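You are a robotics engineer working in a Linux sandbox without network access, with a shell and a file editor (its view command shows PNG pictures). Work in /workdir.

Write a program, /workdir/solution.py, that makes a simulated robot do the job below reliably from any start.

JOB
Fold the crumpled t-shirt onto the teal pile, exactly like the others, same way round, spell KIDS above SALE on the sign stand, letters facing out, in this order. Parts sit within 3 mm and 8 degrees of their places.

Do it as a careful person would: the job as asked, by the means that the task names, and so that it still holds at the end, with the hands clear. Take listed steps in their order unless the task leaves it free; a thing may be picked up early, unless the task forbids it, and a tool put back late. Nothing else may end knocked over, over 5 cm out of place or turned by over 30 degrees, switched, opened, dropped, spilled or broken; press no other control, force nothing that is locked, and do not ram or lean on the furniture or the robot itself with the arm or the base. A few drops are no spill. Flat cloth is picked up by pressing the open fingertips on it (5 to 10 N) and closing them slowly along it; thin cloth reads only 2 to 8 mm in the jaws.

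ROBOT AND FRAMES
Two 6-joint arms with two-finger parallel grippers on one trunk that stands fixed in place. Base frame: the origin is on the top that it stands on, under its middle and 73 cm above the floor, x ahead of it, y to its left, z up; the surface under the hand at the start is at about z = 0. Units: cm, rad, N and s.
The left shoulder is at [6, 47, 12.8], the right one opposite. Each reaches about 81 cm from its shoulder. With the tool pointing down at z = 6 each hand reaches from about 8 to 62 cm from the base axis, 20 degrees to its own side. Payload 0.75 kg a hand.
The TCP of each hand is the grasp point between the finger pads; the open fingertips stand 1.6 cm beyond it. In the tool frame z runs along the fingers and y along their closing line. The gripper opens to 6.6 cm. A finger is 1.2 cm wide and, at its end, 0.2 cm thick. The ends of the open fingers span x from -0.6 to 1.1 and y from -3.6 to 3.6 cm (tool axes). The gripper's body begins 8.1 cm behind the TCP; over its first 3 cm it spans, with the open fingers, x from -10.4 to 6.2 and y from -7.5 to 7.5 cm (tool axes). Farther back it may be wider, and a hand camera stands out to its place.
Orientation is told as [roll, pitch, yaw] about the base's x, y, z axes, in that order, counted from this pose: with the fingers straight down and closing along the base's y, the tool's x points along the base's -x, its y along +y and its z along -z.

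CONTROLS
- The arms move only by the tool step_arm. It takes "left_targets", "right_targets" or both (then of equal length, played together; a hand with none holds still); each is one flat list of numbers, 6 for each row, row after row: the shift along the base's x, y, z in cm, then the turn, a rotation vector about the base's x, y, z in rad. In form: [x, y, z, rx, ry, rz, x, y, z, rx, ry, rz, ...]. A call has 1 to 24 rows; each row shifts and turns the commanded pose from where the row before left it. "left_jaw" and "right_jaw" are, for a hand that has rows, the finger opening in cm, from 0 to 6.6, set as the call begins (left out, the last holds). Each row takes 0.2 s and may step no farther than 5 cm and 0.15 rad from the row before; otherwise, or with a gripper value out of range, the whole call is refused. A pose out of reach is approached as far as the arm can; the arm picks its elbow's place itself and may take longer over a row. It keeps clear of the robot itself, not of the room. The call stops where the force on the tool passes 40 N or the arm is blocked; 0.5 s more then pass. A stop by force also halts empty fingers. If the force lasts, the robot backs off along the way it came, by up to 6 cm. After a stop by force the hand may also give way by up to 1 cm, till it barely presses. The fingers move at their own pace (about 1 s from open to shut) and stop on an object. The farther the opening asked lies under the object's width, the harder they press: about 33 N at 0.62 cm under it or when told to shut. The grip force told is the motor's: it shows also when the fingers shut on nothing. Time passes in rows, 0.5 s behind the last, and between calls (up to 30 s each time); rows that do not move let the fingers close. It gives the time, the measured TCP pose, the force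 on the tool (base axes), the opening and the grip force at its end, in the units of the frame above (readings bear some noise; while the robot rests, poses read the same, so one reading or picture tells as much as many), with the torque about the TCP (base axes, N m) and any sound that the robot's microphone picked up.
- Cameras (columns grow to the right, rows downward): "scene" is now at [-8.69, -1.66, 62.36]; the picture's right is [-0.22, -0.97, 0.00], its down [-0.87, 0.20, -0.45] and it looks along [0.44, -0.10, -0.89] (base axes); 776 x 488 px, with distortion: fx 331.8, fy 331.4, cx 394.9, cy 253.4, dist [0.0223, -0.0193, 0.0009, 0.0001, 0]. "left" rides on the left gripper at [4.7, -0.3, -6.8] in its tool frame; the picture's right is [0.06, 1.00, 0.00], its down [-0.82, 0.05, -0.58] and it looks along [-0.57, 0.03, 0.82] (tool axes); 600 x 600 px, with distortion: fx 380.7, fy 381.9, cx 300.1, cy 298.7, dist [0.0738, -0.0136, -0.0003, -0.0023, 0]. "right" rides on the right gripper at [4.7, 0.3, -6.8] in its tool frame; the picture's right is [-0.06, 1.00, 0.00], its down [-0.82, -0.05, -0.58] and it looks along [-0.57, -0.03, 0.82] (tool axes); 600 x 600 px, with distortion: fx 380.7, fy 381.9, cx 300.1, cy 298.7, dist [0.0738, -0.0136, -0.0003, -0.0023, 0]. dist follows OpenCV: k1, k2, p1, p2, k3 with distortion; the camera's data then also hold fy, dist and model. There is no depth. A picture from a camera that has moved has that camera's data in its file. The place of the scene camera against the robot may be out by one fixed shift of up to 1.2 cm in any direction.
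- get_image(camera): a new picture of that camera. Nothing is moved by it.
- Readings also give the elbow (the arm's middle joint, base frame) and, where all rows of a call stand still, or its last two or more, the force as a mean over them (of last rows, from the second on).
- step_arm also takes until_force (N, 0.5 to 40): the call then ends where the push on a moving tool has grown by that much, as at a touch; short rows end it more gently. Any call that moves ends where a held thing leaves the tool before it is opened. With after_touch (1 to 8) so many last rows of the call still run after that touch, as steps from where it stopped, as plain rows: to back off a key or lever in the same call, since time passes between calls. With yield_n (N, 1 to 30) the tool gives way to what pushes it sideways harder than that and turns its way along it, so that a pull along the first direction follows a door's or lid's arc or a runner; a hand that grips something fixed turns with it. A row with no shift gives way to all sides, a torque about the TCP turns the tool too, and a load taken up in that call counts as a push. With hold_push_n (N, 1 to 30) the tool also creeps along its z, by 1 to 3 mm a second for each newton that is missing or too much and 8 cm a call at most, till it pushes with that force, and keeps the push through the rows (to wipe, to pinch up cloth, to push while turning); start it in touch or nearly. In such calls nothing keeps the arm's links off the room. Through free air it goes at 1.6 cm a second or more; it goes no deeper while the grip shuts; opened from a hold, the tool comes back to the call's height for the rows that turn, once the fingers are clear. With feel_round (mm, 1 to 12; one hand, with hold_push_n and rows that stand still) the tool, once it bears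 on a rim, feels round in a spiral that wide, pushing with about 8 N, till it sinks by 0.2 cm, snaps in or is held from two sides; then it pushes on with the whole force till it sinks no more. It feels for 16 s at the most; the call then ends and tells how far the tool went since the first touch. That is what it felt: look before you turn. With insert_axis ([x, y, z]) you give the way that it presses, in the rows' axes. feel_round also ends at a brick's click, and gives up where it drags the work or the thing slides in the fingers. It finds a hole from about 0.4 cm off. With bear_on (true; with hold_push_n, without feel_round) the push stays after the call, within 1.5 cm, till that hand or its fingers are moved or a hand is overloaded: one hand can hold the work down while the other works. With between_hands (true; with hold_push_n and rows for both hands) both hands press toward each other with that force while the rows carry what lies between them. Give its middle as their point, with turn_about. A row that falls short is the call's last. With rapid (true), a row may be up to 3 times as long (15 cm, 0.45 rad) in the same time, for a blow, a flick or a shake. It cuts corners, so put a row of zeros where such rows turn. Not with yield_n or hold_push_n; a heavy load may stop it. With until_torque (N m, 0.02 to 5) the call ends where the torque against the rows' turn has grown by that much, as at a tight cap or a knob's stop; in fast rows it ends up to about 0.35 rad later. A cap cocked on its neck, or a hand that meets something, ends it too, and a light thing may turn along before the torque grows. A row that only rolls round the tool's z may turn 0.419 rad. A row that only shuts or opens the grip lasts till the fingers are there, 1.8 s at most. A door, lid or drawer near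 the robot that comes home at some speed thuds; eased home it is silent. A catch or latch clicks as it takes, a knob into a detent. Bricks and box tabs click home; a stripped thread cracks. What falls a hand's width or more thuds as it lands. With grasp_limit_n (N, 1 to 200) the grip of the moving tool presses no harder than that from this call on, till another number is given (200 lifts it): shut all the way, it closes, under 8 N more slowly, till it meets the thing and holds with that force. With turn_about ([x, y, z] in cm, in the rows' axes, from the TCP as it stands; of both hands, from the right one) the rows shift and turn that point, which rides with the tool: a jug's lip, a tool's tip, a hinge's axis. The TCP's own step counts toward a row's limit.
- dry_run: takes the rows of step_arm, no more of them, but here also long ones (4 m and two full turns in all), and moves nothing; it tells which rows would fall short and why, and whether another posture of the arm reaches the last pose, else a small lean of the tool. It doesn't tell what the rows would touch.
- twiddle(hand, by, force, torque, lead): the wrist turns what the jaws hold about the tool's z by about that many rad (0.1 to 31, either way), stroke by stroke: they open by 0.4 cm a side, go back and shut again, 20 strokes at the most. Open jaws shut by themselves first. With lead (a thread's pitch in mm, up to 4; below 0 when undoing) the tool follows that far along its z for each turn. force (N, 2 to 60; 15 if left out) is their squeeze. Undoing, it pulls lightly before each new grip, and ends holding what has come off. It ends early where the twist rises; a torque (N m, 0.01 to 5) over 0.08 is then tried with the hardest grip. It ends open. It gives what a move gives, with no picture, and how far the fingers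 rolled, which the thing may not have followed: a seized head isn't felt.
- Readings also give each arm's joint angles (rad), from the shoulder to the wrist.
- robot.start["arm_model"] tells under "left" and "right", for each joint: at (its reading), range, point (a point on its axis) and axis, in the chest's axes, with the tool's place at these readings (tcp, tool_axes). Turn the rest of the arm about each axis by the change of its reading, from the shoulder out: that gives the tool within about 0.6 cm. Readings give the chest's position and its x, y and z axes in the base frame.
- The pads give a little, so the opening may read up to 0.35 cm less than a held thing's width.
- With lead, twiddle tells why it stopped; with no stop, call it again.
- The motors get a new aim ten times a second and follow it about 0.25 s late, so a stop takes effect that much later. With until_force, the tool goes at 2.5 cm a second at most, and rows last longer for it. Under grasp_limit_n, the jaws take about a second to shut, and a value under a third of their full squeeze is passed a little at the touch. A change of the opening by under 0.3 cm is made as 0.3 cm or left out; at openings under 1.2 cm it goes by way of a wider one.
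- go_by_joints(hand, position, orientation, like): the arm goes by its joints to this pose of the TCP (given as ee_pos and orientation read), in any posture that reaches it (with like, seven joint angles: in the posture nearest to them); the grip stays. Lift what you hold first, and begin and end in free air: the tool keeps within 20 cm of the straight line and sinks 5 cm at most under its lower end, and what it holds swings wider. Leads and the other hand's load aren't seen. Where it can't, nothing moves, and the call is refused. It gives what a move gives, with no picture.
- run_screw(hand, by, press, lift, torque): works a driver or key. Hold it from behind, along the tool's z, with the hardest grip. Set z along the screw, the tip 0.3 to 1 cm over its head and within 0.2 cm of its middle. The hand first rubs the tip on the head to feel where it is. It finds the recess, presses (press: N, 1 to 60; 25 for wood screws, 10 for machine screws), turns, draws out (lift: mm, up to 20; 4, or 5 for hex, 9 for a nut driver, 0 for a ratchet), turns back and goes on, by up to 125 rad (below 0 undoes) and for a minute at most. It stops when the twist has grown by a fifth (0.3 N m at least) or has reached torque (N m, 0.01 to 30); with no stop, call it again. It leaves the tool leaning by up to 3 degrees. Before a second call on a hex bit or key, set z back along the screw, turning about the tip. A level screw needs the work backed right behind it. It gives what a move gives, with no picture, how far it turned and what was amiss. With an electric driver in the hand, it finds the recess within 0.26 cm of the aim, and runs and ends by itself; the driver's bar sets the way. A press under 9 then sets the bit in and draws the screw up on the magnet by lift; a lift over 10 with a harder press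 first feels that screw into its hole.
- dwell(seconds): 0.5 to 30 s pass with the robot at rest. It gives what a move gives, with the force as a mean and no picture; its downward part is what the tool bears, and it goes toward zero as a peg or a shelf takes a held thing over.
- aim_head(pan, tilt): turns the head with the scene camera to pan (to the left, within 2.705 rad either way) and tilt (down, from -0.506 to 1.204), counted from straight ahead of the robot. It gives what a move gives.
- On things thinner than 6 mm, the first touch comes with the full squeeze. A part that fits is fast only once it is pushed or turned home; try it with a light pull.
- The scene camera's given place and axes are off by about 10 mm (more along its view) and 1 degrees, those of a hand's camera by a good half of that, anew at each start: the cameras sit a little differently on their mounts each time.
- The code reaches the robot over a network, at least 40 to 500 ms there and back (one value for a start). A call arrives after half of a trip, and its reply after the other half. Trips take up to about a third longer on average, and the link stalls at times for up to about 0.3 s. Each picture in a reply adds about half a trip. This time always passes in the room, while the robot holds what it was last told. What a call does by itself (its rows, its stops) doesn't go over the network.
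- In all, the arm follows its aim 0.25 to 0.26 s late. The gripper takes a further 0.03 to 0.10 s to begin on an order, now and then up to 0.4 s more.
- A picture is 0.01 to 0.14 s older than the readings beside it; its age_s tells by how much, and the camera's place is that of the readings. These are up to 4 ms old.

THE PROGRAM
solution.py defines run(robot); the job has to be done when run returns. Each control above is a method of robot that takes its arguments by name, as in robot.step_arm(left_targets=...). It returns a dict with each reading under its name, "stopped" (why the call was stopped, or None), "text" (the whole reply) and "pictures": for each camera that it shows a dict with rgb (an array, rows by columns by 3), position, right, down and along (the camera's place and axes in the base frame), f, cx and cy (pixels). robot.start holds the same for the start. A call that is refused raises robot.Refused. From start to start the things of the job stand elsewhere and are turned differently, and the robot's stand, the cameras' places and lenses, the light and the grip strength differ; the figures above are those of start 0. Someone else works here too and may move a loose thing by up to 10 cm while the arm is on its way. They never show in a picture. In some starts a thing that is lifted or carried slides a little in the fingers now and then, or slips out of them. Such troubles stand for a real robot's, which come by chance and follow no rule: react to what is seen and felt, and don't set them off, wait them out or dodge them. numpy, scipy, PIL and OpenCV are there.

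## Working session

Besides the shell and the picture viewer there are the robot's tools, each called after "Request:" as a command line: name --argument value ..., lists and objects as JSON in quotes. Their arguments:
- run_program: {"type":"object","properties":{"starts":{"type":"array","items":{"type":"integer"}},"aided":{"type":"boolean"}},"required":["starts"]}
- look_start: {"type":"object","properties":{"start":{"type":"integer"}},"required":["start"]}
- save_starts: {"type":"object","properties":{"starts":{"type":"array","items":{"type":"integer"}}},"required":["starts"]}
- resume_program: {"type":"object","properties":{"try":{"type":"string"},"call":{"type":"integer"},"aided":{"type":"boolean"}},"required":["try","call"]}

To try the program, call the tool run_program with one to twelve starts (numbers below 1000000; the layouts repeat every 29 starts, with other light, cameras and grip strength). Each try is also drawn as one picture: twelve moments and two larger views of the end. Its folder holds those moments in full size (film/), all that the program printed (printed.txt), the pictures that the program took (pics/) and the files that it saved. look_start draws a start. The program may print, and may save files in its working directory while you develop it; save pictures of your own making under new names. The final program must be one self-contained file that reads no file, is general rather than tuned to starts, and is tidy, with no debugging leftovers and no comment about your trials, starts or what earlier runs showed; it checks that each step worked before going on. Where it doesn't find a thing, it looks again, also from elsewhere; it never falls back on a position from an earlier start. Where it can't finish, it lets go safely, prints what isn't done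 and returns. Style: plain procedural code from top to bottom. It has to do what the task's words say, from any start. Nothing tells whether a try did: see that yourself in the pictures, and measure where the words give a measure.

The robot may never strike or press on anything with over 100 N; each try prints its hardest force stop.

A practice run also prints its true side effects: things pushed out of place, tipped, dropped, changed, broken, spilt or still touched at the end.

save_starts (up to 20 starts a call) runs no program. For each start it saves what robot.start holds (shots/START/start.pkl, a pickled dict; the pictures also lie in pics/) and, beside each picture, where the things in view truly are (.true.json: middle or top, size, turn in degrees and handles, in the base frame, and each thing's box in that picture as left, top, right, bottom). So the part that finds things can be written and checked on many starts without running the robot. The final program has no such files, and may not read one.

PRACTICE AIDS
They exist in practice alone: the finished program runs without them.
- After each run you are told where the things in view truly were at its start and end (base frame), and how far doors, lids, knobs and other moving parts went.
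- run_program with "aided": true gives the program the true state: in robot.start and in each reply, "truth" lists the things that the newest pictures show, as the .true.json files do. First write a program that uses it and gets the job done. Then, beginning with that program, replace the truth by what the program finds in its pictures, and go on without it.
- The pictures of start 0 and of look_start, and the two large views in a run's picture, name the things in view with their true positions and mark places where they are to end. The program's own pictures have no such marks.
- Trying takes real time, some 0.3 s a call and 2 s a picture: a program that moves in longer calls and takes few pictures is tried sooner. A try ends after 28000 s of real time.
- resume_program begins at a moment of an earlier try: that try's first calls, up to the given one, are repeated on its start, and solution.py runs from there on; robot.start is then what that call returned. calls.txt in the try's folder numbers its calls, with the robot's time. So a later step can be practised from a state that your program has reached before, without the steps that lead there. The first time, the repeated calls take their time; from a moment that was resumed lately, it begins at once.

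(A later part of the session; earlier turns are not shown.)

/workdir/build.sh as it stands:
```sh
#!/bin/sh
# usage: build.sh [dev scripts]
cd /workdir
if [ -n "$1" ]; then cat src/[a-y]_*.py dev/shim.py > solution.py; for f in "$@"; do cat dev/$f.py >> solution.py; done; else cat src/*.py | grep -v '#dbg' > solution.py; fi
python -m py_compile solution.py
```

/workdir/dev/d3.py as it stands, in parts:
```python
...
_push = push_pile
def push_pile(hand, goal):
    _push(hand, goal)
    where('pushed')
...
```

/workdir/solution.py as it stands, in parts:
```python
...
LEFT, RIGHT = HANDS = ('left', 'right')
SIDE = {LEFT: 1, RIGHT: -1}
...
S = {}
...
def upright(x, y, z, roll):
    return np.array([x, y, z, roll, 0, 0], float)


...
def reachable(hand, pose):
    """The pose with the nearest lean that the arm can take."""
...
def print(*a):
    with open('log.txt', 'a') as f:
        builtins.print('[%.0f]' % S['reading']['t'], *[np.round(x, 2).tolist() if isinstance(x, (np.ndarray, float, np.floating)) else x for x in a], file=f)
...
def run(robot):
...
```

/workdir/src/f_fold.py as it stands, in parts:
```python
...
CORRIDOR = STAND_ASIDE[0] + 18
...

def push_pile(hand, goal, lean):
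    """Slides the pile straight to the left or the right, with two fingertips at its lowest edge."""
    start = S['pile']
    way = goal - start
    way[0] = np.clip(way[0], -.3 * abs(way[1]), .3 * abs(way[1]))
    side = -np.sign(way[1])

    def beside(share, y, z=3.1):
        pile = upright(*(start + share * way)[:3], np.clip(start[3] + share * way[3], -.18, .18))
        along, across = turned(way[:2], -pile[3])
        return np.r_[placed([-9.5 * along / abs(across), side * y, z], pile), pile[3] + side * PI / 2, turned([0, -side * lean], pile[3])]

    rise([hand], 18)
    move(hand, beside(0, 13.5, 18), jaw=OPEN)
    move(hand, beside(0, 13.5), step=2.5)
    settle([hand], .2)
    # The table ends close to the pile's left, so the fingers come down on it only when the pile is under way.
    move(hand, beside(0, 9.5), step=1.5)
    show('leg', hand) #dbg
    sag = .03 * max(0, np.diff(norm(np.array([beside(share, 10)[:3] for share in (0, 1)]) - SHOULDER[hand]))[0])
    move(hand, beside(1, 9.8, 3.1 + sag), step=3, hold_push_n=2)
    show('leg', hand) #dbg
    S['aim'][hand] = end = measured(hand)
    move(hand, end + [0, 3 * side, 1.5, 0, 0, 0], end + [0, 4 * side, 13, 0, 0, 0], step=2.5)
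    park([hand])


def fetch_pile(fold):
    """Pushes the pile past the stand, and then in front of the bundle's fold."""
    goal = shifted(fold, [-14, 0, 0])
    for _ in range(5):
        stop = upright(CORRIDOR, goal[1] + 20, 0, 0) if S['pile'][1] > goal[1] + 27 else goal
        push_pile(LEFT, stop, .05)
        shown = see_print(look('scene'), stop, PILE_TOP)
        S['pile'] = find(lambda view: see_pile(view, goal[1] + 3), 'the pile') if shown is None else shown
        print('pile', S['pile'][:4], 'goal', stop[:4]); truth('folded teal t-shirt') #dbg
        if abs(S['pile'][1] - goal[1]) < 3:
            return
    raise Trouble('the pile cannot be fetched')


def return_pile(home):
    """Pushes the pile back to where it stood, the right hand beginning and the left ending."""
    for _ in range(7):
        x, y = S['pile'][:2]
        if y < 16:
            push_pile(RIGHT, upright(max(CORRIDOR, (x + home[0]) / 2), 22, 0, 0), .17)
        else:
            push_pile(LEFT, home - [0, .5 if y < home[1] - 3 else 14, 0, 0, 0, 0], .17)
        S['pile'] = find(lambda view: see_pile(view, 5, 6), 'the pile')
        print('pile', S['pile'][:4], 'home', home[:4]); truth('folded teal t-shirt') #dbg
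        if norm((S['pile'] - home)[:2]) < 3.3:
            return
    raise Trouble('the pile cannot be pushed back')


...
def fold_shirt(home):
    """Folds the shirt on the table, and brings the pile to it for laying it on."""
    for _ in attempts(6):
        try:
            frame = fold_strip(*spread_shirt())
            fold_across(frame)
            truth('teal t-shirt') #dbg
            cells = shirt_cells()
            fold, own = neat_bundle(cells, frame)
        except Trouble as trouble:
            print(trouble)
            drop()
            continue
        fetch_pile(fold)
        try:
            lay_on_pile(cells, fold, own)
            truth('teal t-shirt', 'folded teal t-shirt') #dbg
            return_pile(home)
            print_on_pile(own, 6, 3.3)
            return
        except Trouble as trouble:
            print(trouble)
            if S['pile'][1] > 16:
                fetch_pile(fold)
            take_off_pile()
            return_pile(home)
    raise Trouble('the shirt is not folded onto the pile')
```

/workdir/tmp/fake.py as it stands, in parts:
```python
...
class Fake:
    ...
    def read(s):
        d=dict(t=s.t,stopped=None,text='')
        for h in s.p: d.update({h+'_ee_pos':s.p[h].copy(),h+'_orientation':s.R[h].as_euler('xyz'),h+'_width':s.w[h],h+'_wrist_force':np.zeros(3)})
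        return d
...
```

View /workdir/tmp/m.png

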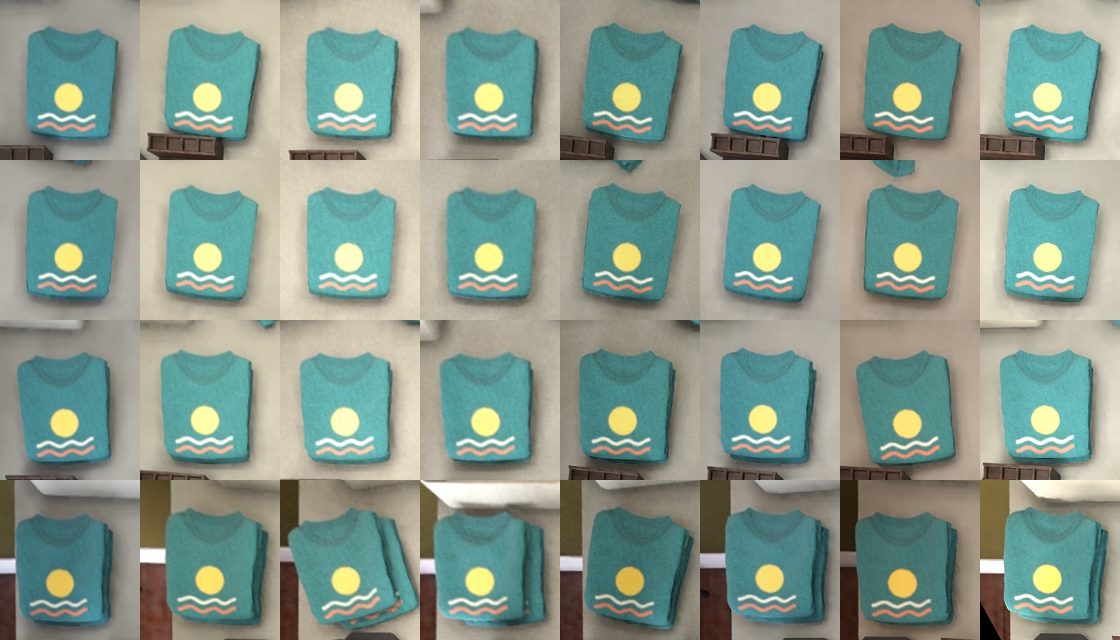

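```bash
cd /workdir; python - <<'E'
p='src/f_fold.py'; s=open(p).read()
s=s.replace("def push_pile(hand, goal, lean):","def push_pile(hand, goal):")
s=s.replace('''    side = -np.sign(way[1])

    def beside(share, y, z=3.1):
        pile = upright(*(start + share * way)[:3], np.clip(start[3] + share * way[3], -.18, .18))
''','''    side, lean = -np.sign(way[1]), .05 if hand == LEFT else .12
    # The pile tends to go the way that its side faces.
    heading = start[3] / 2 if side > 0 else -way[0] / way[1]

    def beside(share, y, z=3.1):
        pile = upright(*(start + share * way)[:3], np.clip(heading + share * (goal[3] - heading), -.18, .18))
''')
s=s.replace("push_pile(LEFT, stop, .05)","push_pile(LEFT, stop)")
s=s.replace('''        x, y = S['pile'][:2]
        if y < 16:
            push_pile(RIGHT, upright(max(CORRIDOR, (x + home[0]) / 2), 22, 0, 0), .17)
        else:
            push_pile(LEFT, home - [0, .5 if y < home[1] - 3 else 14, 0, 0, 0, 0], .17)
''','''        if S['pile'][1] < 10:
            push_pile(RIGHT, upright(CORRIDOR + 1.5, 16, 0, -.1))
        else:
            # A pile that has come home too far ahead or behind is taken back a little, for another run.
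            push_pile(LEFT, home - [0, .5 if S['pile'][1] < home[1] - 3 else 14, 0, 0, 0, 0])
''')
s=s.replace("            if S['pile'][1] > 16:\n","            if S['pile'][1] > 8:\n")
open(p,'w').write(s)
E
sed -n '/^def push_pile/,/^def print_on_pile/p' src/f_fold.py | grep -v '#dbg'
./build.sh; wc -l solution.py; grep -nE "dbg|truth|dump|show\(|UNTIL|Late|S\.get|open\(" solution.py; python -m pyflakes solution.py 2>&1 | head; awk 'length>160' solution.py | wc -l
cd tmp; python - <<'E'
import dev
from dev import *
S['aim']={h:np.array([24,44*SIDE[h],32,0,0,0.]) for h in HANDS}
def move(h,*p,**k): print(h,*[reachable(h,q) for q in p]); S['aim'][h]=p[-1]
dev.move=move; dev.rise=dev.settle=dev.show=dev.park=lambda *a,**k:None
dev.measured=lambda h:S['aim'][h]
S['pile']=upright(25,2,0,-.14); push_pile(RIGHT,upright(28.7,16,0,-.1))
S['pile']=upright(28,11,0,-.14); push_pile(LEFT,upright(33,51,0,0))
E
```

```text
def push_pile(hand, goal):
    """Slides the pile straight to the left or the right, with two fingertips at its lowest edge."""
    start = S['pile']
    way = goal - start
    way[0] = np.clip(way[0], -.3 * abs(way[1]), .3 * abs(way[1]))
    side, lean = -np.sign(way[1]), .05 if hand == LEFT else .12
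    # The pile tends to go the way that its side faces.
    heading = start[3] / 2 if side > 0 else -way[0] / way[1]

    def beside(share, y, z=3.1):
        pile = upright(*(start + share * way)[:3], np.clip(heading + share * (goal[3] - heading), -.18, .18))
        along, across = turned(way[:2], -pile[3])
        return np.r_[placed([-9.5 * along / abs(across), side * y, z], pile), pile[3] + side * PI / 2, turned([0, -side * lean], pile[3])]

    rise([hand], 18)
    move(hand, beside(0, 13.5, 18), jaw=OPEN)
    move(hand, beside(0, 13.5), step=2.5)
    settle([hand], .2)
    # The table ends close to the pile's left, so the fingers come down on it only when the pile is under way.
    move(hand, beside(0, 9.5), step=1.5)
    sag = .03 * max(0, np.diff(norm(np.array([beside(share, 10)[:3] for share in (0, 1)]) - SHOULDER[hand]))[0])
    move(hand, beside(1, 9.8, 3.1 + sag), step=3, hold_push_n=2)
    S['aim'][hand] = end = measured(hand)
    move(hand, end + [0, 3 * side, 1.5, 0, 0, 0], end + [0, 4 * side, 13, 0, 0, 0], step=2.5)
    park([hand])


def fetch_pile(fold):
    """Pushes the pile past the stand, and then in front of the bundle's fold."""
    goal = shifted(fold, [-14, 0, 0])
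    for _ in range(5):
        stop = upright(CORRIDOR, goal[1] + 20, 0, 0) if S['pile'][1] > goal[1] + 27 else goal
        push_pile(LEFT, stop)
        shown = see_print(look('scene'), stop, PILE_TOP)
        S['pile'] = find(lambda view: see_pile(view, goal[1] + 3), 'the pile') if shown is None else shown
        if abs(S['pile'][1] - goal[1]) < 3:
            return
    raise Trouble('the pile cannot be fetched')


def return_pile(home):
    """Pushes the pile back to where it stood, the right hand beginning and the left ending."""
    for _ in range(7):
        if S['pile'][1] < 10:
            push_pile(RIGHT, upright(CORRIDOR + 1.5, 16, 0, -.1))
        else:
            # A pile that has come home too far ahead or behind is taken back a little, for another run.
            push_pile(LEFT, home - [0, .5 if S['pile'][1] < home[1] - 3 else 14, 0, 0, 0, 0])
        S['pile'] = find(lambda view: see_pile(view, 5, 6), 'the pile')
        if norm((S['pile'] - home)[:2]) < 3.3:
            return
    raise Trouble('the pile cannot be pushed back')


def print_on_pile(own, z, within):
1481 solution.py
python3.13: No module named pyflakes
0
right [ 21.85 -11.15  18.    -1.75   0.02   0.12]
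right [ 21.85 -11.15   3.1   -1.75   0.02   0.12]
right [22.57 -7.21  3.1  -1.75  0.02  0.12]
right [26.21  6.4   3.52 -1.67  0.01  0.12]
right [26.21  3.4   5.02 -1.67  0.01  0.12] [26.21  2.4  16.52 -1.67  0.01  0.12]
left [26.32 -2.4  18.   -1.7   0.05 -0.07]
left [26.32 -2.4   3.1  -1.7   0.01  0.05]
left [26.82  1.57  3.1  -1.7   0.01  0.05]
left [31.81 41.2   3.1  -1.57  0.    0.05]
left [31.81 38.2   4.6  -1.57  0.    0.05] [31.81 37.2  16.1  -1.57  0.    0.05]
```

```bash
cd /workdir; cp solution.py dev/final_069.py
```

```text
(no output)
```

Request:
run_program --starts '[200,201,202,203,204,205,206,207,208,209,210,223]' --aided false

```text
start 200: the program ran to its end; ended at 1117 s after 725 calls; force stops 1, the hardest at 45 N; side effects: none; picture: runs/069_start200/film.png
truly, at the start (base frame, cm): teal t-shirt middle [32.8, -9.9, 3.0], its own corners (two of the hem, then the upper outer ends) [[32.0, -2.8, 0.2], [32.6, -8.3, 0.1], [22.6, -13.5, 0.1], [40.3, -3.9, 0.1]], the middle of its top edge [30.1, -18.6, 0.4], 20% lying open; sign stand middle [33.2, 17.3, 2.7], turned -117.0 degrees; letter block middle [39.9, -40.4, 2.0], turned -87.0 degrees; letter block middle [31.8, -46.5, 2.0], turned -101.0 degrees; letter block middle [39.9, -50.8, 2.0], turned -99.0 degrees; letter block middle [33.1, -35.2, 2.0], turned -83.0 degrees; letter block middle [25.7, -51.0, 1.5], turned -146.0 degrees; letter block middle [39.9, -45.6, 2.0], turned -83.0 degrees; letter block middle [32.1, -41.3, 2.0], turned 122.0 degrees; letter block middle [39.9, -35.2, 2.0], turned -99.0 degrees; folded teal t-shirt middle [31.2, 39.7, 3.1], turned -93.0 degrees; folded teal t-shirt middle [31.4, 38.9, 1.0], turned -95.0 degrees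; sorting tub middle [60.8, 36.2, 3.0], turned -84.0 degrees; letter tray middle [36.5, -43.0, 0.6], turned -90.0 degrees; orange shorts middle [56.7, -47.9, 3.6], its own corners (two of the hem, then the upper outer ends) [[61.5, -51.9, 0.5], [59.5, -40.9, 0.5], [61.8, -39.2, 3.0], [65.8, -52.2, 0.9]], the middle of its top edge [57.5, -39.4, 4.9], 19% lying open; sorting tub middle [56.5, -47.0, 3.0], turned -90.0 degrees
truly, at the end (base frame, cm): teal t-shirt middle [33.3, 40.0, 5.8], its own corners (two of the hem, then the upper outer ends) [[36.6, 46.4, 4.9], [36.9, 37.8, 5.1], [34.8, 35.7, 5.8], [33.1, 47.4, 5.5]], the middle of its top edge [44.5, 37.5, 2.7], 29% lying open; sign stand middle [33.9, 17.2, 2.7], turned -124.0 degrees; letter block middle [34.2, 22.8, 2.3], turned -124.0 degrees; letter block middle [32.4, 20.0, 2.3], turned -124.0 degrees; letter block middle [30.6, 17.4, 2.3], turned -124.0 degrees; letter block middle [28.9, 14.8, 2.3], turned -124.0 degrees; letter block middle [38.9, 19.7, 6.1], turned -125.0 degrees; letter block middle [37.1, 16.9, 6.1], turned -124.0 degrees; letter block middle [35.3, 14.3, 6.1], turned -124.0 degrees; letter block middle [33.5, 11.6, 6.1], turned -124.0 degrees; folded teal t-shirt middle [32.5, 40.1, 3.1], turned -105.0 degrees; folded teal t-shirt middle [33.0, 38.8, 1.0], turned -102.0 degrees; letter tray middle [36.4, -43.0, 0.6], turned -90.0 degrees; orange shorts middle [56.7, -47.9, 3.6], its own corners (two of the hem, then the upper outer ends) [[61.5, -51.9, 0.5], [59.5, -40.9, 0.5], [61.8, -39.2, 3.0], [65.8, -52.2, 0.9]], the middle of its top edge [57.5, -39.4, 4.9], 19% lying open; sorting tub middle [56.5, -47.0, 3.0], turned -90.0 degrees
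the fold is not neat
the fold is not neat
the stand is not where it was
Done.

start 201: the program ran to its end; ended at 720 s after 497 calls; force stops 0; side effects: none; picture: runs/069_start201/film.png
truly, at the start (base frame, cm): teal t-shirt middle [30.2, 1.9, 3.0], its own corners (two of the hem, then the upper outer ends) [[31.0, -5.2, 0.2], [30.4, 0.3, 0.1], [40.4, 5.5, 0.1], [22.7, -4.1, 0.1]], the middle of its top edge [32.9, 10.6, 0.4], 20% lying open; sign stand middle [35.5, 27.9, 2.7], turned 146.0 degrees; letter block middle [39.4, -29.9, 2.0], turned -85.0 degrees; letter block middle [32.8, -35.3, 2.0], turned -85.0 degrees; letter block middle [39.7, -40.3, 2.0], turned -97.0 degrees; letter block middle [32.5, -24.9, 2.0], turned -81.0 degrees; letter block middle [32.9, -40.5, 2.0], turned -81.0 degrees; letter block middle [39.6, -35.1, 2.0], turned -81.0 degrees; letter block middle [32.6, -30.1, 2.0], turned -97.0 degrees; letter block middle [39.3, -24.7, 2.0], turned -97.0 degrees; letter tray middle [36.1, -32.6, 0.6], turned -88.0 degrees; orange shorts middle [56.7, -37.9, 3.6], its own corners (two of the hem, then the upper outer ends) [[61.5, -41.9, 0.5], [59.5, -30.9, 0.5], [61.8, -29.2, 3.0], [65.8, -42.2, 0.9]], the middle of its top edge [57.5, -29.4, 4.9], 19% lying open; sorting tub middle [56.5, -37.0, 3.0], turned -90.0 degrees
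truly, at the end (base frame, cm): teal t-shirt middle [30.2, 52.1, 5.6], its own corners (two of the hem, then the upper outer ends) [[36.3, 52.9, 5.4], [36.4, 49.0, 5.4], [29.9, 43.1, 5.5], [30.8, 60.6, 5.6]], the middle of its top edge [42.1, 52.1, 4.1], 30% lying open; sign stand middle [35.2, 27.5, 2.7], turned 141.0 degrees; letter block middle [40.7, 26.7, 2.3], turned 140.0 degrees; letter block middle [38.2, 28.7, 2.3], turned 140.0 degrees; letter block middle [35.7, 30.7, 2.3], turned 141.0 degrees; letter block middle [33.2, 32.7, 2.3], turned 141.0 degrees; letter block middle [37.2, 22.4, 6.1], turned 141.0 degrees; letter block middle [34.7, 24.4, 6.1], turned 141.0 degrees; letter block middle [32.2, 26.4, 6.1], turned 141.0 degrees; letter block middle [29.7, 28.4, 6.1], turned 141.0 degrees; folded teal t-shirt middle [30.7, 52.4, 3.1], turned -93.0 degrees; folded teal t-shirt middle [31.1, 50.7, 1.0], turned -96.0 degrees; letter tray middle [36.1, -32.6, 0.6], turned -88.0 degrees; orange shorts middle [56.7, -37.9, 3.6], its own corners (two of the hem, then the upper outer ends) [[61.5, -41.9, 0.5], [59.5, -30.9, 0.5], [61.8, -29.2, 3.0], [65.8, -42.2, 0.9]], the middle of its top edge [57.5, -29.4, 4.9], 19% lying open; sorting tub middle [56.5, -37.0, 3.0], turned -90.0 degrees
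Done.

start 202: the program ran to its end; ended at 1146 s after 624 calls; force stops 0; side effects: none; picture: runs/069_start202/film.png
truly, at the start (base frame, cm): teal t-shirt middle [30.2, -8.1, 3.0], its own corners (two of the hem, then the upper outer ends) [[31.0, -15.2, 0.2], [30.4, -9.7, 0.1], [40.4, -4.5, 0.1], [22.7, -14.1, 0.1]], the middle of its top edge [32.9, 0.6, 0.4], 20% lying open; sign stand middle [33.4, 18.8, 2.7], turned -150.0 degrees; letter block middle [37.6, -39.9, 2.0], turned 37.0 degrees; letter block middle [35.9, -44.8, 2.0], turned 63.0 degrees; letter block middle [39.9, -50.8, 2.0], turned -99.0 degrees; letter block middle [33.1, -35.2, 2.0], turned -83.0 degrees; letter block middle [24.8, -49.8, 1.5], turned -142.0 degrees; letter block middle [39.9, -45.6, 2.0], turned -83.0 degrees; letter block middle [33.1, -40.4, 2.0], turned -99.0 degrees; letter block middle [39.9, -35.2, 2.0], turned -99.0 degrees; folded teal t-shirt middle [33.2, 40.6, 3.1], turned -92.0 degrees; folded teal t-shirt middle [33.4, 39.9, 1.0], turned -93.0 degrees; sorting tub middle [60.1, 34.8, 3.0], turned -94.0 degrees; letter tray middle [36.5, -43.0, 0.6], turned -90.0 degrees; orange shorts middle [56.7, -47.9, 3.6], its own corners (two of the hem, then the upper outer ends) [[61.5, -51.9, 0.5], [59.5, -40.9, 0.5], [61.8, -39.2, 3.0], [65.8, -52.2, 0.9]], the middle of its top edge [57.5, -39.4, 4.9], 19% lying open; sorting tub middle [56.5, -47.0, 3.0], turned -90.0 degrees
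truly, at the end (base frame, cm): teal t-shirt middle [30.4, -14.1, 2.5], its own corners (two of the hem, then the upper outer ends) [[45.1, -0.8, 0.2], [29.1, -11.6, 0.1], [31.1, -15.8, 8.0], [35.8, -9.8, 0.1]], the middle of its top edge [26.6, -15.7, 3.3], 25% lying open; sign stand middle [9.5, 26.5, 2.7], turned -94.0 degrees; letter block middle [37.6, -39.9, 2.0], turned 37.0 degrees; letter block middle [35.9, -44.8, 2.0], turned 63.0 degrees; letter block middle [39.9, -50.8, 2.0], turned -99.0 degrees; letter block middle [33.1, -35.2, 2.0], turned -83.0 degrees; letter block middle [24.8, -49.8, 1.5], turned -142.0 degrees; letter block middle [39.9, -45.6, 2.0], turned -83.0 degrees; letter block middle [33.1, -40.4, 2.0], turned -99.0 degrees; letter block middle [39.9, -35.2, 2.0], turned -99.0 degrees; folded teal t-shirt middle [33.2, 40.6, 3.1], turned -92.0 degrees; folded teal t-shirt middle [33.4, 39.9, 1.0], turned -93.0 degrees; letter tray middle [36.5, -43.0, 0.6], turned -90.0 degrees; orange shorts middle [56.7, -47.9, 3.6], its own corners (two of the hem, then the upper outer ends) [[61.5, -51.9, 0.5], [59.5, -40.9, 0.5], [61.8, -39.2, 3.0], [65.8, -52.2, 0.9]], the middle of its top edge [57.5, -39.4, 4.9], 19% lying open; sorting tub middle [56.5, -47.0, 3.0], turned -90.0 degrees
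the hem does not come to lie open
the hem does not come to lie open
the hem does not come to lie open
the hem does not come to lie open
the hem does not come to lie open
the hem does not come to lie open
the shirt cannot be spread
Stopped: the shirt is not folded onto the pile. Not done: fold the shirt onto the pile, spell the sign, put the sign back and check it.

start 203: the program ran to its end; ended at 710 s after 528 calls; force stops 0; side effects: none; picture: runs/069_start203/film.png
truly, at the start (base frame, cm): teal t-shirt middle [30.2, 1.9, 3.0], its own corners (two of the hem, then the upper outer ends) [[31.0, -5.2, 0.2], [30.4, 0.3, 0.1], [40.4, 5.5, 0.1], [22.7, -4.1, 0.1]], the middle of its top edge [32.9, 10.6, 0.4], 20% lying open; sign stand middle [34.4, 29.4, 2.7], turned 163.0 degrees; letter block middle [39.9, -30.4, 2.0], turned -87.0 degrees; letter block middle [33.1, -35.6, 2.0], turned -87.0 degrees; letter block middle [39.9, -40.8, 2.0], turned -99.0 degrees; letter block middle [33.1, -25.2, 2.0], turned -83.0 degrees; letter block middle [27.0, -39.8, 1.5], turned -26.0 degrees; letter block middle [39.3, -36.9, 2.0], turned -88.0 degrees; letter block middle [33.1, -30.4, 2.0], turned -99.0 degrees; letter block middle [39.9, -25.2, 2.0], turned -99.0 degrees; letter tray middle [36.5, -33.0, 0.6], turned -90.0 degrees; orange shorts middle [56.7, -37.9, 3.6], its own corners (two of the hem, then the upper outer ends) [[61.5, -41.9, 0.5], [59.5, -30.9, 0.5], [61.8, -29.2, 3.0], [65.8, -42.2, 0.9]], the middle of its top edge [57.5, -29.4, 4.9], 19% lying open; sorting tub middle [56.5, -37.0, 3.0], turned -90.0 degrees
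truly, at the end (base frame, cm): teal t-shirt middle [31.7, 50.8, 5.7], its own corners (two of the hem, then the upper outer ends) [[38.5, 53.0, 5.1], [35.6, 50.1, 5.5], [35.0, 41.3, 4.9], [30.9, 53.5, 4.6]], the middle of its top edge [43.4, 51.8, 3.4], 29% lying open; sign stand middle [34.7, 28.8, 2.7], turned 160.0 degrees; letter block middle [40.1, 29.8, 2.3], turned 160.0 degrees; letter block middle [37.1, 30.9, 2.3], turned 159.0 degrees; letter block middle [34.1, 32.0, 2.3], turned 159.0 degrees; letter block middle [31.1, 33.1, 2.3], turned 159.0 degrees; letter block middle [38.2, 24.6, 6.1], turned 159.0 degrees; letter block middle [35.2, 25.7, 6.1], turned 160.0 degrees; letter block middle [32.1, 26.7, 6.1], turned 159.0 degrees; letter block middle [29.1, 27.8, 6.1], turned 159.0 degrees; folded teal t-shirt middle [31.6, 51.3, 3.1], turned -93.0 degrees; folded teal t-shirt middle [32.0, 50.3, 1.0], turned -88.0 degrees; letter tray middle [36.5, -33.0, 0.6], turned -90.0 degrees; orange shorts middle [56.7, -37.9, 3.6], its own corners (two of the hem, then the upper outer ends) [[61.5, -41.9, 0.5], [59.5, -30.9, 0.5], [61.8, -29.2, 3.0], [65.8, -42.2, 0.9]], the middle of its top edge [57.5, -29.4, 4.9], 19% lying open; sorting tub middle [56.5, -37.0, 3.0], turned -90.0 degrees
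the block is not where it was
Done.

start 204: the program ran to its end; ended at 1112 s after 789 calls; force stops 0; side effects: none; picture: runs/069_start204/film.png
truly, at the start (base frame, cm): teal t-shirt middle [30.2, -3.1, 3.0], its own corners (two of the hem, then the upper outer ends) [[31.0, -10.2, 0.2], [30.4, -4.7, 0.1], [40.4, 0.5, 0.1], [22.7, -9.1, 0.1]], the middle of its top edge [32.9, 5.6, 0.4], 20% lying open; sign stand middle [37.5, 26.5, 2.7], turned -90.0 degrees; letter block middle [37.1, -35.7, 2.0], turned -10.0 degrees; letter block middle [33.1, -40.6, 2.0], turned -87.0 degrees; letter block middle [39.9, -45.8, 2.0], turned -99.0 degrees; letter block middle [33.1, -30.2, 2.0], turned -83.0 degrees; letter block middle [25.1, -45.0, 1.5], turned -104.0 degrees; letter block middle [41.1, -34.5, 2.0], turned 168.0 degrees; letter block middle [33.1, -35.4, 2.0], turned -99.0 degrees; letter block middle [39.9, -30.2, 2.0], turned -99.0 degrees; letter tray middle [36.5, -38.0, 0.6], turned -90.0 degrees; orange shorts middle [56.7, -42.9, 3.6], its own corners (two of the hem, then the upper outer ends) [[61.5, -46.9, 0.5], [59.5, -35.9, 0.5], [61.8, -34.2, 3.0], [65.8, -47.2, 0.9]], the middle of its top edge [57.5, -34.4, 4.9], 19% lying open; sorting tub middle [56.5, -42.0, 3.0], turned -90.0 degrees
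truly, at the end (base frame, cm): teal t-shirt middle [30.4, 47.7, 5.5], its own corners (two of the hem, then the upper outer ends) [[36.3, 50.8, 5.4], [35.6, 46.0, 5.0], [29.2, 37.6, 2.0], [30.3, 51.9, 6.4]], the middle of its top edge [42.6, 49.4, 3.4], 31% lying open; sign stand middle [38.2, 26.3, 2.7], turned -88.0 degrees; letter block middle [41.2, 21.6, 6.1], turned -89.0 degrees; letter block middle [35.4, 27.8, 2.3], turned -89.0 degrees; letter block middle [35.5, 24.7, 2.3], turned -89.0 degrees; letter block middle [35.6, 21.5, 2.3], turned -89.0 degrees; letter block middle [40.8, 31.2, 6.1], turned -88.0 degrees; letter block middle [41.0, 27.9, 6.1], turned -89.0 degrees; letter block middle [41.0, 24.8, 6.1], turned -88.0 degrees; letter block middle [35.3, 31.0, 2.3], turned -88.0 degrees; folded teal t-shirt middle [30.8, 47.8, 3.1], turned -87.0 degrees; folded teal t-shirt middle [31.5, 46.7, 1.0], turned -89.0 degrees; letter tray middle [36.5, -38.0, 0.6], turned -90.0 degrees; orange shorts middle [56.7, -42.9, 3.6], its own corners (two of the hem, then the upper outer ends) [[61.5, -46.9, 0.5], [59.5, -35.9, 0.5], [61.8, -34.2, 3.0], [65.8, -47.2, 0.9]], the middle of its top edge [57.5, -34.4, 4.9], 19% lying open; sorting tub middle [56.5, -42.0, 3.0], turned -90.0 degrees
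the stand is not where it was
the shirt does not lie square on the pile
the hem does not come to lie open
Done.

start 205: the program ran to its end; ended at 732 s after 409 calls; force stops 0; side effects: none; picture: runs/069_start205/film.png
truly, at the start (base frame, cm): teal t-shirt middle [32.8, -4.9, 3.0], its own corners (two of the hem, then the upper outer ends) [[32.0, 2.2, 0.2], [32.6, -3.3, 0.1], [22.6, -8.5, 0.1], [40.3, 1.1, 0.1]], the middle of its top edge [30.1, -13.6, 0.4], 20% lying open; sign stand middle [36.2, 26.0, 2.7], turned -88.0 degrees; letter block middle [38.3, -35.1, 2.0], turned -72.0 degrees; letter block middle [33.1, -40.6, 2.0], turned -87.0 degrees; letter block middle [39.9, -45.8, 2.0], turned -99.0 degrees; letter block middle [33.1, -30.2, 2.0], turned -83.0 degrees; letter block middle [25.9, -41.1, 1.5], turned -35.0 degrees; letter block middle [37.7, -39.8, 2.0], turned 96.0 degrees; letter block middle [33.1, -35.4, 2.0], turned -99.0 degrees; letter block middle [39.9, -30.2, 2.0], turned -99.0 degrees; letter tray middle [36.5, -38.0, 0.6], turned -90.0 degrees; orange shorts middle [56.7, -42.9, 3.6], its own corners (two of the hem, then the upper outer ends) [[61.5, -46.9, 0.5], [59.5, -35.9, 0.5], [61.8, -34.2, 3.0], [65.8, -47.2, 0.9]], the middle of its top edge [57.5, -34.4, 4.9], 19% lying open; sorting tub middle [56.5, -42.0, 3.0], turned -90.0 degrees
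truly, at the end (base frame, cm): teal t-shirt middle [31.8, 46.0, 5.7], its own corners (two of the hem, then the upper outer ends) [[38.9, 50.0, 4.9], [35.7, 46.2, 5.6], [35.8, 42.0, 5.1], [32.2, 51.4, 5.6]], the middle of its top edge [43.0, 47.0, 3.1], 28% lying open; sign stand middle [36.7, 25.9, 2.7], turned -91.0 degrees; letter block middle [39.5, 21.1, 6.1], turned -91.0 degrees; letter block middle [34.0, 27.5, 2.3], turned -91.0 degrees; letter block middle [33.9, 24.4, 2.3], turned -91.0 degrees; letter block middle [33.9, 21.2, 2.3], turned -91.0 degrees; letter block middle [39.6, 30.7, 6.1], turned -91.0 degrees; letter block middle [39.6, 27.4, 6.1], turned -91.0 degrees; letter block middle [39.5, 24.2, 6.1], turned -91.0 degrees; letter block middle [34.1, 30.8, 2.3], turned -91.0 degrees; folded teal t-shirt middle [31.1, 46.0, 3.1], turned -88.0 degrees; folded teal t-shirt middle [31.9, 45.7, 1.0], turned -88.0 degrees; letter tray middle [36.5, -38.0, 0.6], turned -90.0 degrees; orange shorts middle [56.7, -42.9, 3.6], its own corners (two of the hem, then the upper outer ends) [[61.5, -46.9, 0.5], [59.5, -35.9, 0.5], [61.8, -34.2, 3.0], [65.8, -47.2, 0.9]], the middle of its top edge [57.5, -34.4, 4.9], 19% lying open; sorting tub middle [56.5, -42.0, 3.0], turned -90.0 degrees
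Done.

start 206: the program ran to its end; ended at 1328 s after 909 calls; force stops 0; side effects: none; picture: runs/069_start206/film.png
truly, at the start (base frame, cm): teal t-shirt middle [32.8, -4.9, 3.0], its own corners (two of the hem, then the upper outer ends) [[32.0, 2.2, 0.2], [32.6, -3.3, 0.1], [22.6, -8.5, 0.1], [40.3, 1.1, 0.1]], the middle of its top edge [30.1, -13.6, 0.4], 20% lying open; sign stand middle [36.2, 25.8, 2.7], turned -87.0 degrees; letter block middle [39.9, -35.4, 2.0], turned -87.0 degrees; letter block middle [33.1, -40.6, 2.0], turned -87.0 degrees; letter block middle [39.9, -45.8, 2.0], turned -99.0 degrees; letter block middle [33.1, -30.2, 2.0], turned -83.0 degrees; letter block middle [27.8, -43.1, 1.5], turned -61.0 degrees; letter block middle [39.9, -40.6, 2.0], turned -83.0 degrees; letter block middle [33.1, -35.4, 2.0], turned -99.0 degrees; letter block middle [39.9, -30.2, 2.0], turned -99.0 degrees; folded teal t-shirt middle [31.9, 46.6, 3.1], turned -88.0 degrees; folded teal t-shirt middle [32.3, 46.3, 1.0], turned -89.0 degrees; letter tray middle [36.5, -38.0, 0.6], turned -90.0 degrees; sorting tub middle [56.5, 42.0, 3.0], turned -90.0 degrees; orange shorts middle [56.7, -42.9, 3.6], its own corners (two of the hem, then the upper outer ends) [[61.5, -46.9, 0.5], [59.5, -35.9, 0.5], [61.8, -34.2, 3.0], [65.8, -47.2, 0.9]], the middle of its top edge [57.5, -34.4, 4.9], 19% lying open; sorting tub middle [56.5, -42.0, 3.0], turned -90.0 degrees
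truly, at the end (base frame, cm): teal t-shirt middle [31.4, 49.3, 5.4], its own corners (two of the hem, then the upper outer ends) [[36.6, 51.4, 5.2], [33.3, 46.5, 5.0], [39.7, 45.0, 4.3], [30.3, 57.6, 6.2]], the middle of its top edge [43.3, 49.1, 1.6], 32% lying open; sign stand middle [38.1, 26.6, 2.7], turned -87.0 degrees; letter block middle [35.0, 31.2, 2.3], turned -87.0 degrees; letter block middle [35.2, 28.0, 2.3], turned -87.0 degrees; letter block middle [35.4, 24.9, 2.3], turned -87.0 degrees; letter block middle [35.5, 21.7, 2.3], turned -87.0 degrees; letter block middle [40.7, 31.6, 6.1], turned -87.0 degrees; letter block middle [40.8, 28.4, 6.1], turned -88.0 degrees; letter block middle [40.9, 25.2, 6.1], turned -87.0 degrees; letter block middle [41.2, 21.9, 6.1], turned -87.0 degrees; folded teal t-shirt middle [31.1, 49.0, 3.1], turned -90.0 degrees; folded teal t-shirt middle [31.5, 48.4, 1.0], turned -89.0 degrees; letter tray middle [36.4, -38.1, 0.6], turned -89.0 degrees; orange shorts middle [56.7, -42.9, 3.6], its own corners (two of the hem, then the upper outer ends) [[61.5, -46.9, 0.5], [59.5, -35.9, 0.5], [61.8, -34.2, 3.0], [65.8, -47.2, 0.9]], the middle of its top edge [57.5, -34.4, 4.9], 19% lying open; sorting tub middle [56.5, 42.0, 3.0], turned -90.0 degrees; sorting tub middle [56.5, -42.0, 3.0], turned -90.0 degrees
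the hem does not come to lie open
the sleeve cannot be picked up
Done.

start 207: the program ran to its end; ended at 1040 s after 684 calls; force stops 1, the hardest at 40 N; side effects: none; picture: runs/069_start207/film.png
truly, at the start (base frame, cm): teal t-shirt middle [32.8, -9.9, 3.0], its own corners (two of the hem, then the upper outer ends) [[32.0, -2.8, 0.2], [32.6, -8.3, 0.1], [22.6, -13.5, 0.1], [40.3, -3.9, 0.1]], the middle of its top edge [30.1, -18.6, 0.4], 20% lying open; sign stand middle [35.6, 16.6, 2.7], turned 31.0 degrees; letter block middle [39.9, -40.4, 2.0], turned -87.0 degrees; letter block middle [33.1, -45.6, 2.0], turned -87.0 degrees; letter block middle [39.9, -50.8, 2.0], turned -99.0 degrees; letter block middle [33.1, -35.2, 2.0], turned -83.0 degrees; letter block middle [24.9, -48.5, 1.5], turned 22.0 degrees; letter block middle [37.1, -45.5, 2.0], turned -132.0 degrees; letter block middle [31.6, -40.3, 2.0], turned -120.0 degrees; letter block middle [39.9, -35.2, 2.0], turned -99.0 degrees; folded teal t-shirt middle [32.0, 41.8, 3.1], turned -89.0 degrees; folded teal t-shirt middle [32.3, 41.4, 1.0], turned -90.0 degrees; letter tray middle [36.5, -43.0, 0.6], turned -90.0 degrees; orange shorts middle [56.7, -47.9, 3.6], its own corners (two of the hem, then the upper outer ends) [[61.5, -51.9, 0.5], [59.5, -40.9, 0.5], [61.8, -39.2, 3.0], [65.8, -52.2, 0.9]], the middle of its top edge [57.5, -39.4, 4.9], 19% lying open; sorting tub middle [59.9, 34.8, 3.0], turned -92.0 degrees; sorting tub middle [56.5, -47.0, 3.0], turned -90.0 degrees
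truly, at the end (base frame, cm): teal t-shirt middle [32.0, 41.6, 5.6], its own corners (two of the hem, then the upper outer ends) [[38.5, 43.9, 5.7], [35.5, 38.8, 5.5], [33.8, 36.4, 5.7], [31.9, 45.5, 5.2]], the middle of its top edge [43.2, 43.8, 2.7], 29% lying open; sign stand middle [34.5, 15.5, 2.7], turned 31.0 degrees; letter block middle [37.2, 20.3, 6.1], turned 30.0 degrees; letter block middle [34.6, 12.2, 2.3], turned 31.0 degrees; letter block middle [37.3, 13.8, 2.3], turned 31.0 degrees; letter block middle [40.0, 15.4, 2.3], turned 31.0 degrees; letter block middle [29.0, 15.4, 6.1], turned 31.0 degrees; letter block middle [31.8, 17.0, 6.1], turned 30.0 degrees; letter block middle [34.5, 18.7, 6.1], turned 31.0 degrees; letter block middle [31.8, 10.6, 2.3], turned 30.0 degrees; folded teal t-shirt middle [31.2, 41.7, 3.1], turned -92.0 degrees; folded teal t-shirt middle [31.9, 40.9, 1.0], turned -91.0 degrees; letter tray middle [36.2, -43.0, 0.6], turned -89.0 degrees; orange shorts middle [56.7, -47.9, 3.6], its own corners (two of the hem, then the upper outer ends) [[61.5, -51.9, 0.5], [59.5, -40.9, 0.5], [61.8, -39.2, 3.0], [65.8, -52.2, 0.9]], the middle of its top edge [57.5, -39.4, 4.9], 19% lying open; sorting tub middle [56.5, -47.0, 3.0], turned -90.0 degrees
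the hem does not come to lie open
the hem does not come to lie open
the block is not where it was
Done.

start 208: the program ran to its end; ended at 1274 s after 738 calls; force stops 0; side effects: none; picture: runs/069_start208/film.png
truly, at the start (base frame, cm): teal t-shirt middle [30.2, 1.9, 3.0], its own corners (two of the hem, then the upper outer ends) [[31.0, -5.2, 0.2], [30.4, 0.3, 0.1], [40.4, 5.5, 0.1], [22.7, -4.1, 0.1]], the middle of its top edge [32.9, 10.6, 0.4], 20% lying open; sign stand middle [37.5, 30.7, 2.7], turned -96.0 degrees; letter block middle [39.9, -30.4, 2.0], turned -87.0 degrees; letter block middle [31.5, -35.2, 2.0], turned 96.0 degrees; letter block middle [39.9, -40.8, 2.0], turned -99.0 degrees; letter block middle [33.1, -25.2, 2.0], turned -83.0 degrees; letter block middle [33.1, -40.8, 2.0], turned -83.0 degrees; letter block middle [39.9, -35.6, 2.0], turned -83.0 degrees; letter block middle [33.1, -30.4, 2.0], turned -99.0 degrees; letter block middle [39.9, -25.2, 2.0], turned -99.0 degrees; letter tray middle [36.5, -33.0, 0.6], turned -90.0 degrees; orange shorts middle [56.7, -37.9, 3.6], its own corners (two of the hem, then the upper outer ends) [[61.5, -41.9, 0.5], [59.5, -30.9, 0.5], [61.8, -29.2, 3.0], [65.8, -42.2, 0.9]], the middle of its top edge [57.5, -29.4, 4.9], 19% lying open; sorting tub middle [56.5, -37.0, 3.0], turned -90.0 degrees
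truly, at the end (base frame, cm): teal t-shirt middle [50.9, 0.5, 1.7], its own corners (two of the hem, then the upper outer ends) [[55.9, 6.2, 1.6], [57.8, 1.0, 1.1], [58.0, -4.1, 0.9], [50.0, -3.7, 2.6]], the middle of its top edge [60.9, 6.5, 0.2], 26% lying open; sign stand middle [8.9, 27.2, 2.7], turned -85.0 degrees; letter block middle [39.9, -30.4, 2.0], turned -87.0 degrees; letter block middle [31.5, -35.2, 2.0], turned 96.0 degrees; letter block middle [39.9, -40.8, 2.0], turned -99.0 degrees; letter block middle [33.1, -25.2, 2.0], turned -83.0 degrees; letter block middle [33.1, -40.8, 2.0], turned -83.0 degrees; letter block middle [39.9, -35.6, 2.0], turned -83.0 degrees; letter block middle [33.1, -30.4, 2.0], turned -99.0 degrees; letter block middle [39.9, -25.2, 2.0], turned -99.0 degrees; folded teal t-shirt middle [30.3, 51.6, 3.1], turned -84.0 degrees; folded teal t-shirt middle [31.3, 51.6, 1.0], turned -85.0 degrees; letter tray middle [36.5, -33.0, 0.6], turned -90.0 degrees; orange shorts middle [56.7, -37.9, 3.6], its own corners (two of the hem, then the upper outer ends) [[61.5, -41.9, 0.5], [59.5, -30.9, 0.5], [61.8, -29.2, 3.0], [65.8, -42.2, 0.9]], the middle of its top edge [57.5, -29.4, 4.9], 19% lying open
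the hem does not come to lie open
the cloth cannot be picked up
the hem does not come to lie open
the hem does not come to lie open
the folded edges cannot be picked up
Stopped: the shirt is not folded onto the pile. Not done: fold the shirt onto the pile, spell the sign, put the sign back and check it.

start 209: the program ran to its end; ended at 1242 s after 884 calls; force stops 0; side effects: none; picture: runs/069_start209/film.png
truly, at the start (base frame, cm): teal t-shirt middle [32.8, -9.9, 3.0], its own corners (two of the hem, then the upper outer ends) [[32.0, -2.8, 0.2], [32.6, -8.3, 0.1], [22.6, -13.5, 0.1], [40.3, -3.9, 0.1]], the middle of its top edge [30.1, -18.6, 0.4], 20% lying open; sign stand middle [33.5, 22.6, 2.7], turned -178.0 degrees; letter block middle [39.9, -40.4, 2.0], turned -87.0 degrees; letter block middle [33.1, -45.6, 2.0], turned -87.0 degrees; letter block middle [39.9, -50.8, 2.0], turned -99.0 degrees; letter block middle [33.1, -35.2, 2.0], turned -83.0 degrees; letter block middle [25.1, -48.3, 1.5], turned 51.0 degrees; letter block middle [39.9, -45.6, 2.0], turned -83.0 degrees; letter block middle [33.1, -40.4, 2.0], turned -99.0 degrees; letter block middle [39.9, -35.2, 2.0], turned -99.0 degrees; folded teal t-shirt middle [31.7, 41.2, 3.1], turned -85.0 degrees; folded teal t-shirt middle [32.1, 41.0, 1.0], turned -87.0 degrees; sorting tub middle [61.2, 32.3, 3.0], turned -95.0 degrees; letter tray middle [36.5, -43.0, 0.6], turned -90.0 degrees
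truly, at the end (base frame, cm): teal t-shirt middle [29.4, 41.3, 5.4], its own corners (two of the hem, then the upper outer ends) [[35.3, 44.4, 5.0], [34.1, 39.1, 5.0], [35.5, 38.4, 5.4], [29.3, 46.4, 5.9]], the middle of its top edge [41.0, 45.3, 3.6], 31% lying open; sign stand middle [34.3, 21.9, 2.7], turned -175.0 degrees; letter block middle [29.7, 18.7, 6.1], turned -175.0 degrees; letter block middle [35.7, 24.9, 2.3], turned -175.0 degrees; letter block middle [32.5, 24.6, 2.3], turned -175.0 degrees; letter block middle [29.2, 24.3, 2.3], turned -175.0 degrees; letter block middle [39.3, 19.6, 6.1], turned -175.0 degrees; letter block middle [36.1, 19.3, 6.1], turned -175.0 degrees; letter block middle [33.0, 19.0, 6.1], turned -175.0 degrees; letter block middle [38.9, 25.2, 2.3], turned -175.0 degrees; folded teal t-shirt middle [29.3, 41.2, 3.1], turned -87.0 degrees; folded teal t-shirt middle [30.0, 40.8, 1.0], turned -83.0 degrees; letter tray middle [36.5, -43.0, 0.6], turned -90.0 degrees; orange shorts middle [56.7, -47.9, 3.6], its own corners (two of the hem, then the upper outer ends) [[61.5, -51.9, 0.5], [59.5, -40.9, 0.5], [61.8, -39.2, 3.0], [65.8, -52.2, 0.9]], the middle of its top edge [57.5, -39.4, 4.9], 19% lying open; sorting tub middle [56.5, -47.0, 3.0], turned -90.0 degrees
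the hem does not come to lie open
the folded edges cannot be picked up
Done.

start 210: the program ran to its end; ended at 1132 s after 683 calls; force stops 1, the hardest at 40 N; side effects: none; picture: runs/069_start210/film.png
truly, at the start (base frame, cm): teal t-shirt middle [30.2, -8.1, 3.0], its own corners (two of the hem, then the upper outer ends) [[31.0, -15.2, 0.2], [30.4, -9.7, 0.1], [40.4, -4.5, 0.1], [22.7, -14.1, 0.1]], the middle of its top edge [32.9, 0.6, 0.4], 20% lying open; sign stand middle [31.8, 18.2, 2.7], turned -34.0 degrees; letter block middle [37.7, -41.7, 2.0], turned 80.0 degrees; letter block middle [33.1, -45.6, 2.0], turned -87.0 degrees; letter block middle [39.9, -50.8, 2.0], turned -99.0 degrees; letter block middle [33.1, -35.2, 2.0], turned -83.0 degrees; letter block middle [25.7, -50.7, 1.5], turned -174.0 degrees; letter block middle [39.9, -45.6, 2.0], turned -83.0 degrees; letter block middle [33.1, -40.4, 2.0], turned -99.0 degrees; letter block middle [39.9, -35.2, 2.0], turned -99.0 degrees; folded teal t-shirt middle [32.3, 42.5, 3.1], turned -89.0 degrees; folded teal t-shirt middle [32.5, 42.1, 1.0], turned -90.0 degrees; sorting tub middle [60.3, 36.1, 3.0], turned -95.0 degrees; letter tray middle [36.5, -43.0, 0.6], turned -90.0 degrees; orange shorts middle [56.7, -47.9, 3.6], its own corners (two of the hem, then the upper outer ends) [[61.5, -51.9, 0.5], [59.5, -40.9, 0.5], [61.8, -39.2, 3.0], [65.8, -52.2, 0.9]], the middle of its top edge [57.5, -39.4, 4.9], 19% lying open; sorting tub middle [56.5, -47.0, 3.0], turned -90.0 degrees
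truly, at the end (base frame, cm): teal t-shirt middle [32.0, 42.9, 5.6], its own corners (two of the hem, then the upper outer ends) [[38.0, 45.5, 5.1], [35.8, 41.4, 5.4], [35.7, 33.8, 4.9], [31.3, 50.5, 5.4]], the middle of its top edge [44.2, 44.1, 3.0], 29% lying open; sign stand middle [32.1, 18.0, 2.7], turned -37.0 degrees; letter block middle [37.6, 17.3, 6.1], turned -37.0 degrees; letter block middle [29.1, 16.8, 2.3], turned -37.0 degrees; letter block middle [31.7, 14.8, 2.3], turned -38.0 degrees; letter block middle [34.2, 12.8, 2.3], turned -37.0 degrees; letter block middle [30.0, 23.1, 6.1], turned -37.0 degrees; letter block middle [32.6, 21.2, 6.1], turned -38.0 degrees; letter block middle [35.0, 19.3, 6.1], turned -37.0 degrees; letter block middle [26.6, 18.7, 2.3], turned -37.0 degrees; folded teal t-shirt middle [32.0, 42.5, 3.1], turned -93.0 degrees; folded teal t-shirt middle [32.5, 41.7, 1.0], turned -92.0 degrees; letter tray middle [36.5, -43.0, 0.6], turned -90.0 degrees; orange shorts middle [56.7, -47.9, 3.6], its own corners (two of the hem, then the upper outer ends) [[61.5, -51.9, 0.5], [59.5, -40.9, 0.5], [61.8, -39.2, 3.0], [65.8, -52.2, 0.9]], the middle of its top edge [57.5, -39.4, 4.9], 19% lying open; sorting tub middle [56.5, -47.0, 3.0], turned -90.0 degrees
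the fold is not neat
the hem does not come to lie open
Done.

start 223: the program ran to its end; ended at 648 s after 502 calls; force stops 0; side effects: none; picture: runs/069_start223/film.png
truly, at the start (base frame, cm): teal t-shirt middle [27.8, -4.9, 3.0], its own corners (two of the hem, then the upper outer ends) [[27.0, 2.2, 0.2], [27.6, -3.3, 0.1], [17.6, -8.5, 0.1], [35.3, 1.1, 0.1]], the middle of its top edge [25.1, -13.6, 0.4], 20% lying open; sign stand middle [32.5, 26.5, 2.7], turned -90.0 degrees; letter block middle [34.9, -35.4, 2.0], turned -87.0 degrees; letter block middle [28.1, -40.6, 2.0], turned -87.0 degrees; letter block middle [34.9, -45.8, 2.0], turned -99.0 degrees; letter block middle [28.1, -30.2, 2.0], turned -83.0 degrees; letter block middle [20.2, -36.5, 1.5], turned 123.0 degrees; letter block middle [34.9, -40.6, 2.0], turned -83.0 degrees; letter block middle [28.1, -35.4, 2.0], turned -99.0 degrees; letter block middle [34.9, -30.2, 2.0], turned -99.0 degrees; letter tray middle [31.5, -38.0, 0.6], turned -90.0 degrees; orange shorts middle [51.7, -42.9, 3.6], its own corners (two of the hem, then the upper outer ends) [[56.5, -46.9, 0.5], [54.5, -35.9, 0.5], [56.8, -34.2, 3.0], [60.8, -47.2, 0.9]], the middle of its top edge [52.5, -34.4, 4.9], 19% lying open; sorting tub middle [51.5, -42.0, 3.0], turned -90.0 degrees
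truly, at the end (base frame, cm): teal t-shirt middle [29.7, 47.7, 5.6], its own corners (two of the hem, then the upper outer ends) [[35.1, 49.1, 5.8], [34.4, 44.6, 5.5], [34.2, 42.0, 5.7], [29.6, 51.9, 5.2]], the middle of its top edge [41.2, 49.5, 3.1], 29% lying open; sign stand middle [33.1, 27.1, 2.7], turned -94.0 degrees; letter block middle [30.8, 32.1, 2.3], turned -94.0 degrees; letter block middle [30.6, 29.0, 2.3], turned -95.0 degrees; letter block middle [30.2, 25.8, 2.3], turned -95.0 degrees; letter block middle [30.1, 22.6, 2.3], turned -95.0 degrees; letter block middle [36.3, 31.7, 6.1], turned -95.0 degrees; letter block middle [36.1, 28.5, 6.1], turned -94.0 degrees; letter block middle [35.9, 25.3, 6.1], turned -95.0 degrees; letter block middle [35.6, 22.1, 6.1], turned -95.0 degrees; folded teal t-shirt middle [29.3, 47.3, 3.1], turned -90.0 degrees; folded teal t-shirt middle [29.9, 46.4, 1.0], turned -85.0 degrees; letter tray middle [31.5, -38.0, 0.6], turned -90.0 degrees; orange shorts middle [51.7, -42.9, 3.6], its own corners (two of the hem, then the upper outer ends) [[56.5, -46.9, 0.5], [54.5, -35.9, 0.5], [56.8, -34.2, 3.0], [60.8, -47.2, 0.9]], the middle of its top edge [52.5, -34.4, 4.9], 19% lying open; sorting tub middle [51.5, -42.0, 3.0], turned -90.0 degrees; sorting tub middle [55.4, 37.7, 3.0], turned -89.0 degrees
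the block is not where it was
Done.
```

```bash
cd /workdir; ls runs/069_start200 runs/069_start200/film; python -c "
from PIL import Image; im=Image.open('/workdir/runs/069_start200/film.png'); print(im.size)"; tail -5 runs/069_start200/calls.txt | cut -c1-200; ls runs/069_start200/pics | tail -4
```

```text
runs/069_start200:
calls.txt
film
film.png
pics
printed.txt
solution.py

runs/069_start200/film:
00_0s.png
01_221s.png
02_377s.png
03_434s.png
04_569s.png
05_616s.png
06_670s.png
07_753s.png
08_799s.png
09_886s.png
10_1037s.png
11_1117s.png
(1280, 1000)
721 1106.3 s step_arm
722 1110.2 s step_arm
723 1110.4 s get_image
724 1112.5 s get_image
725 1116.5 s step_arm
752_left.json
752_left.png
753_left.json
753_left.png
```

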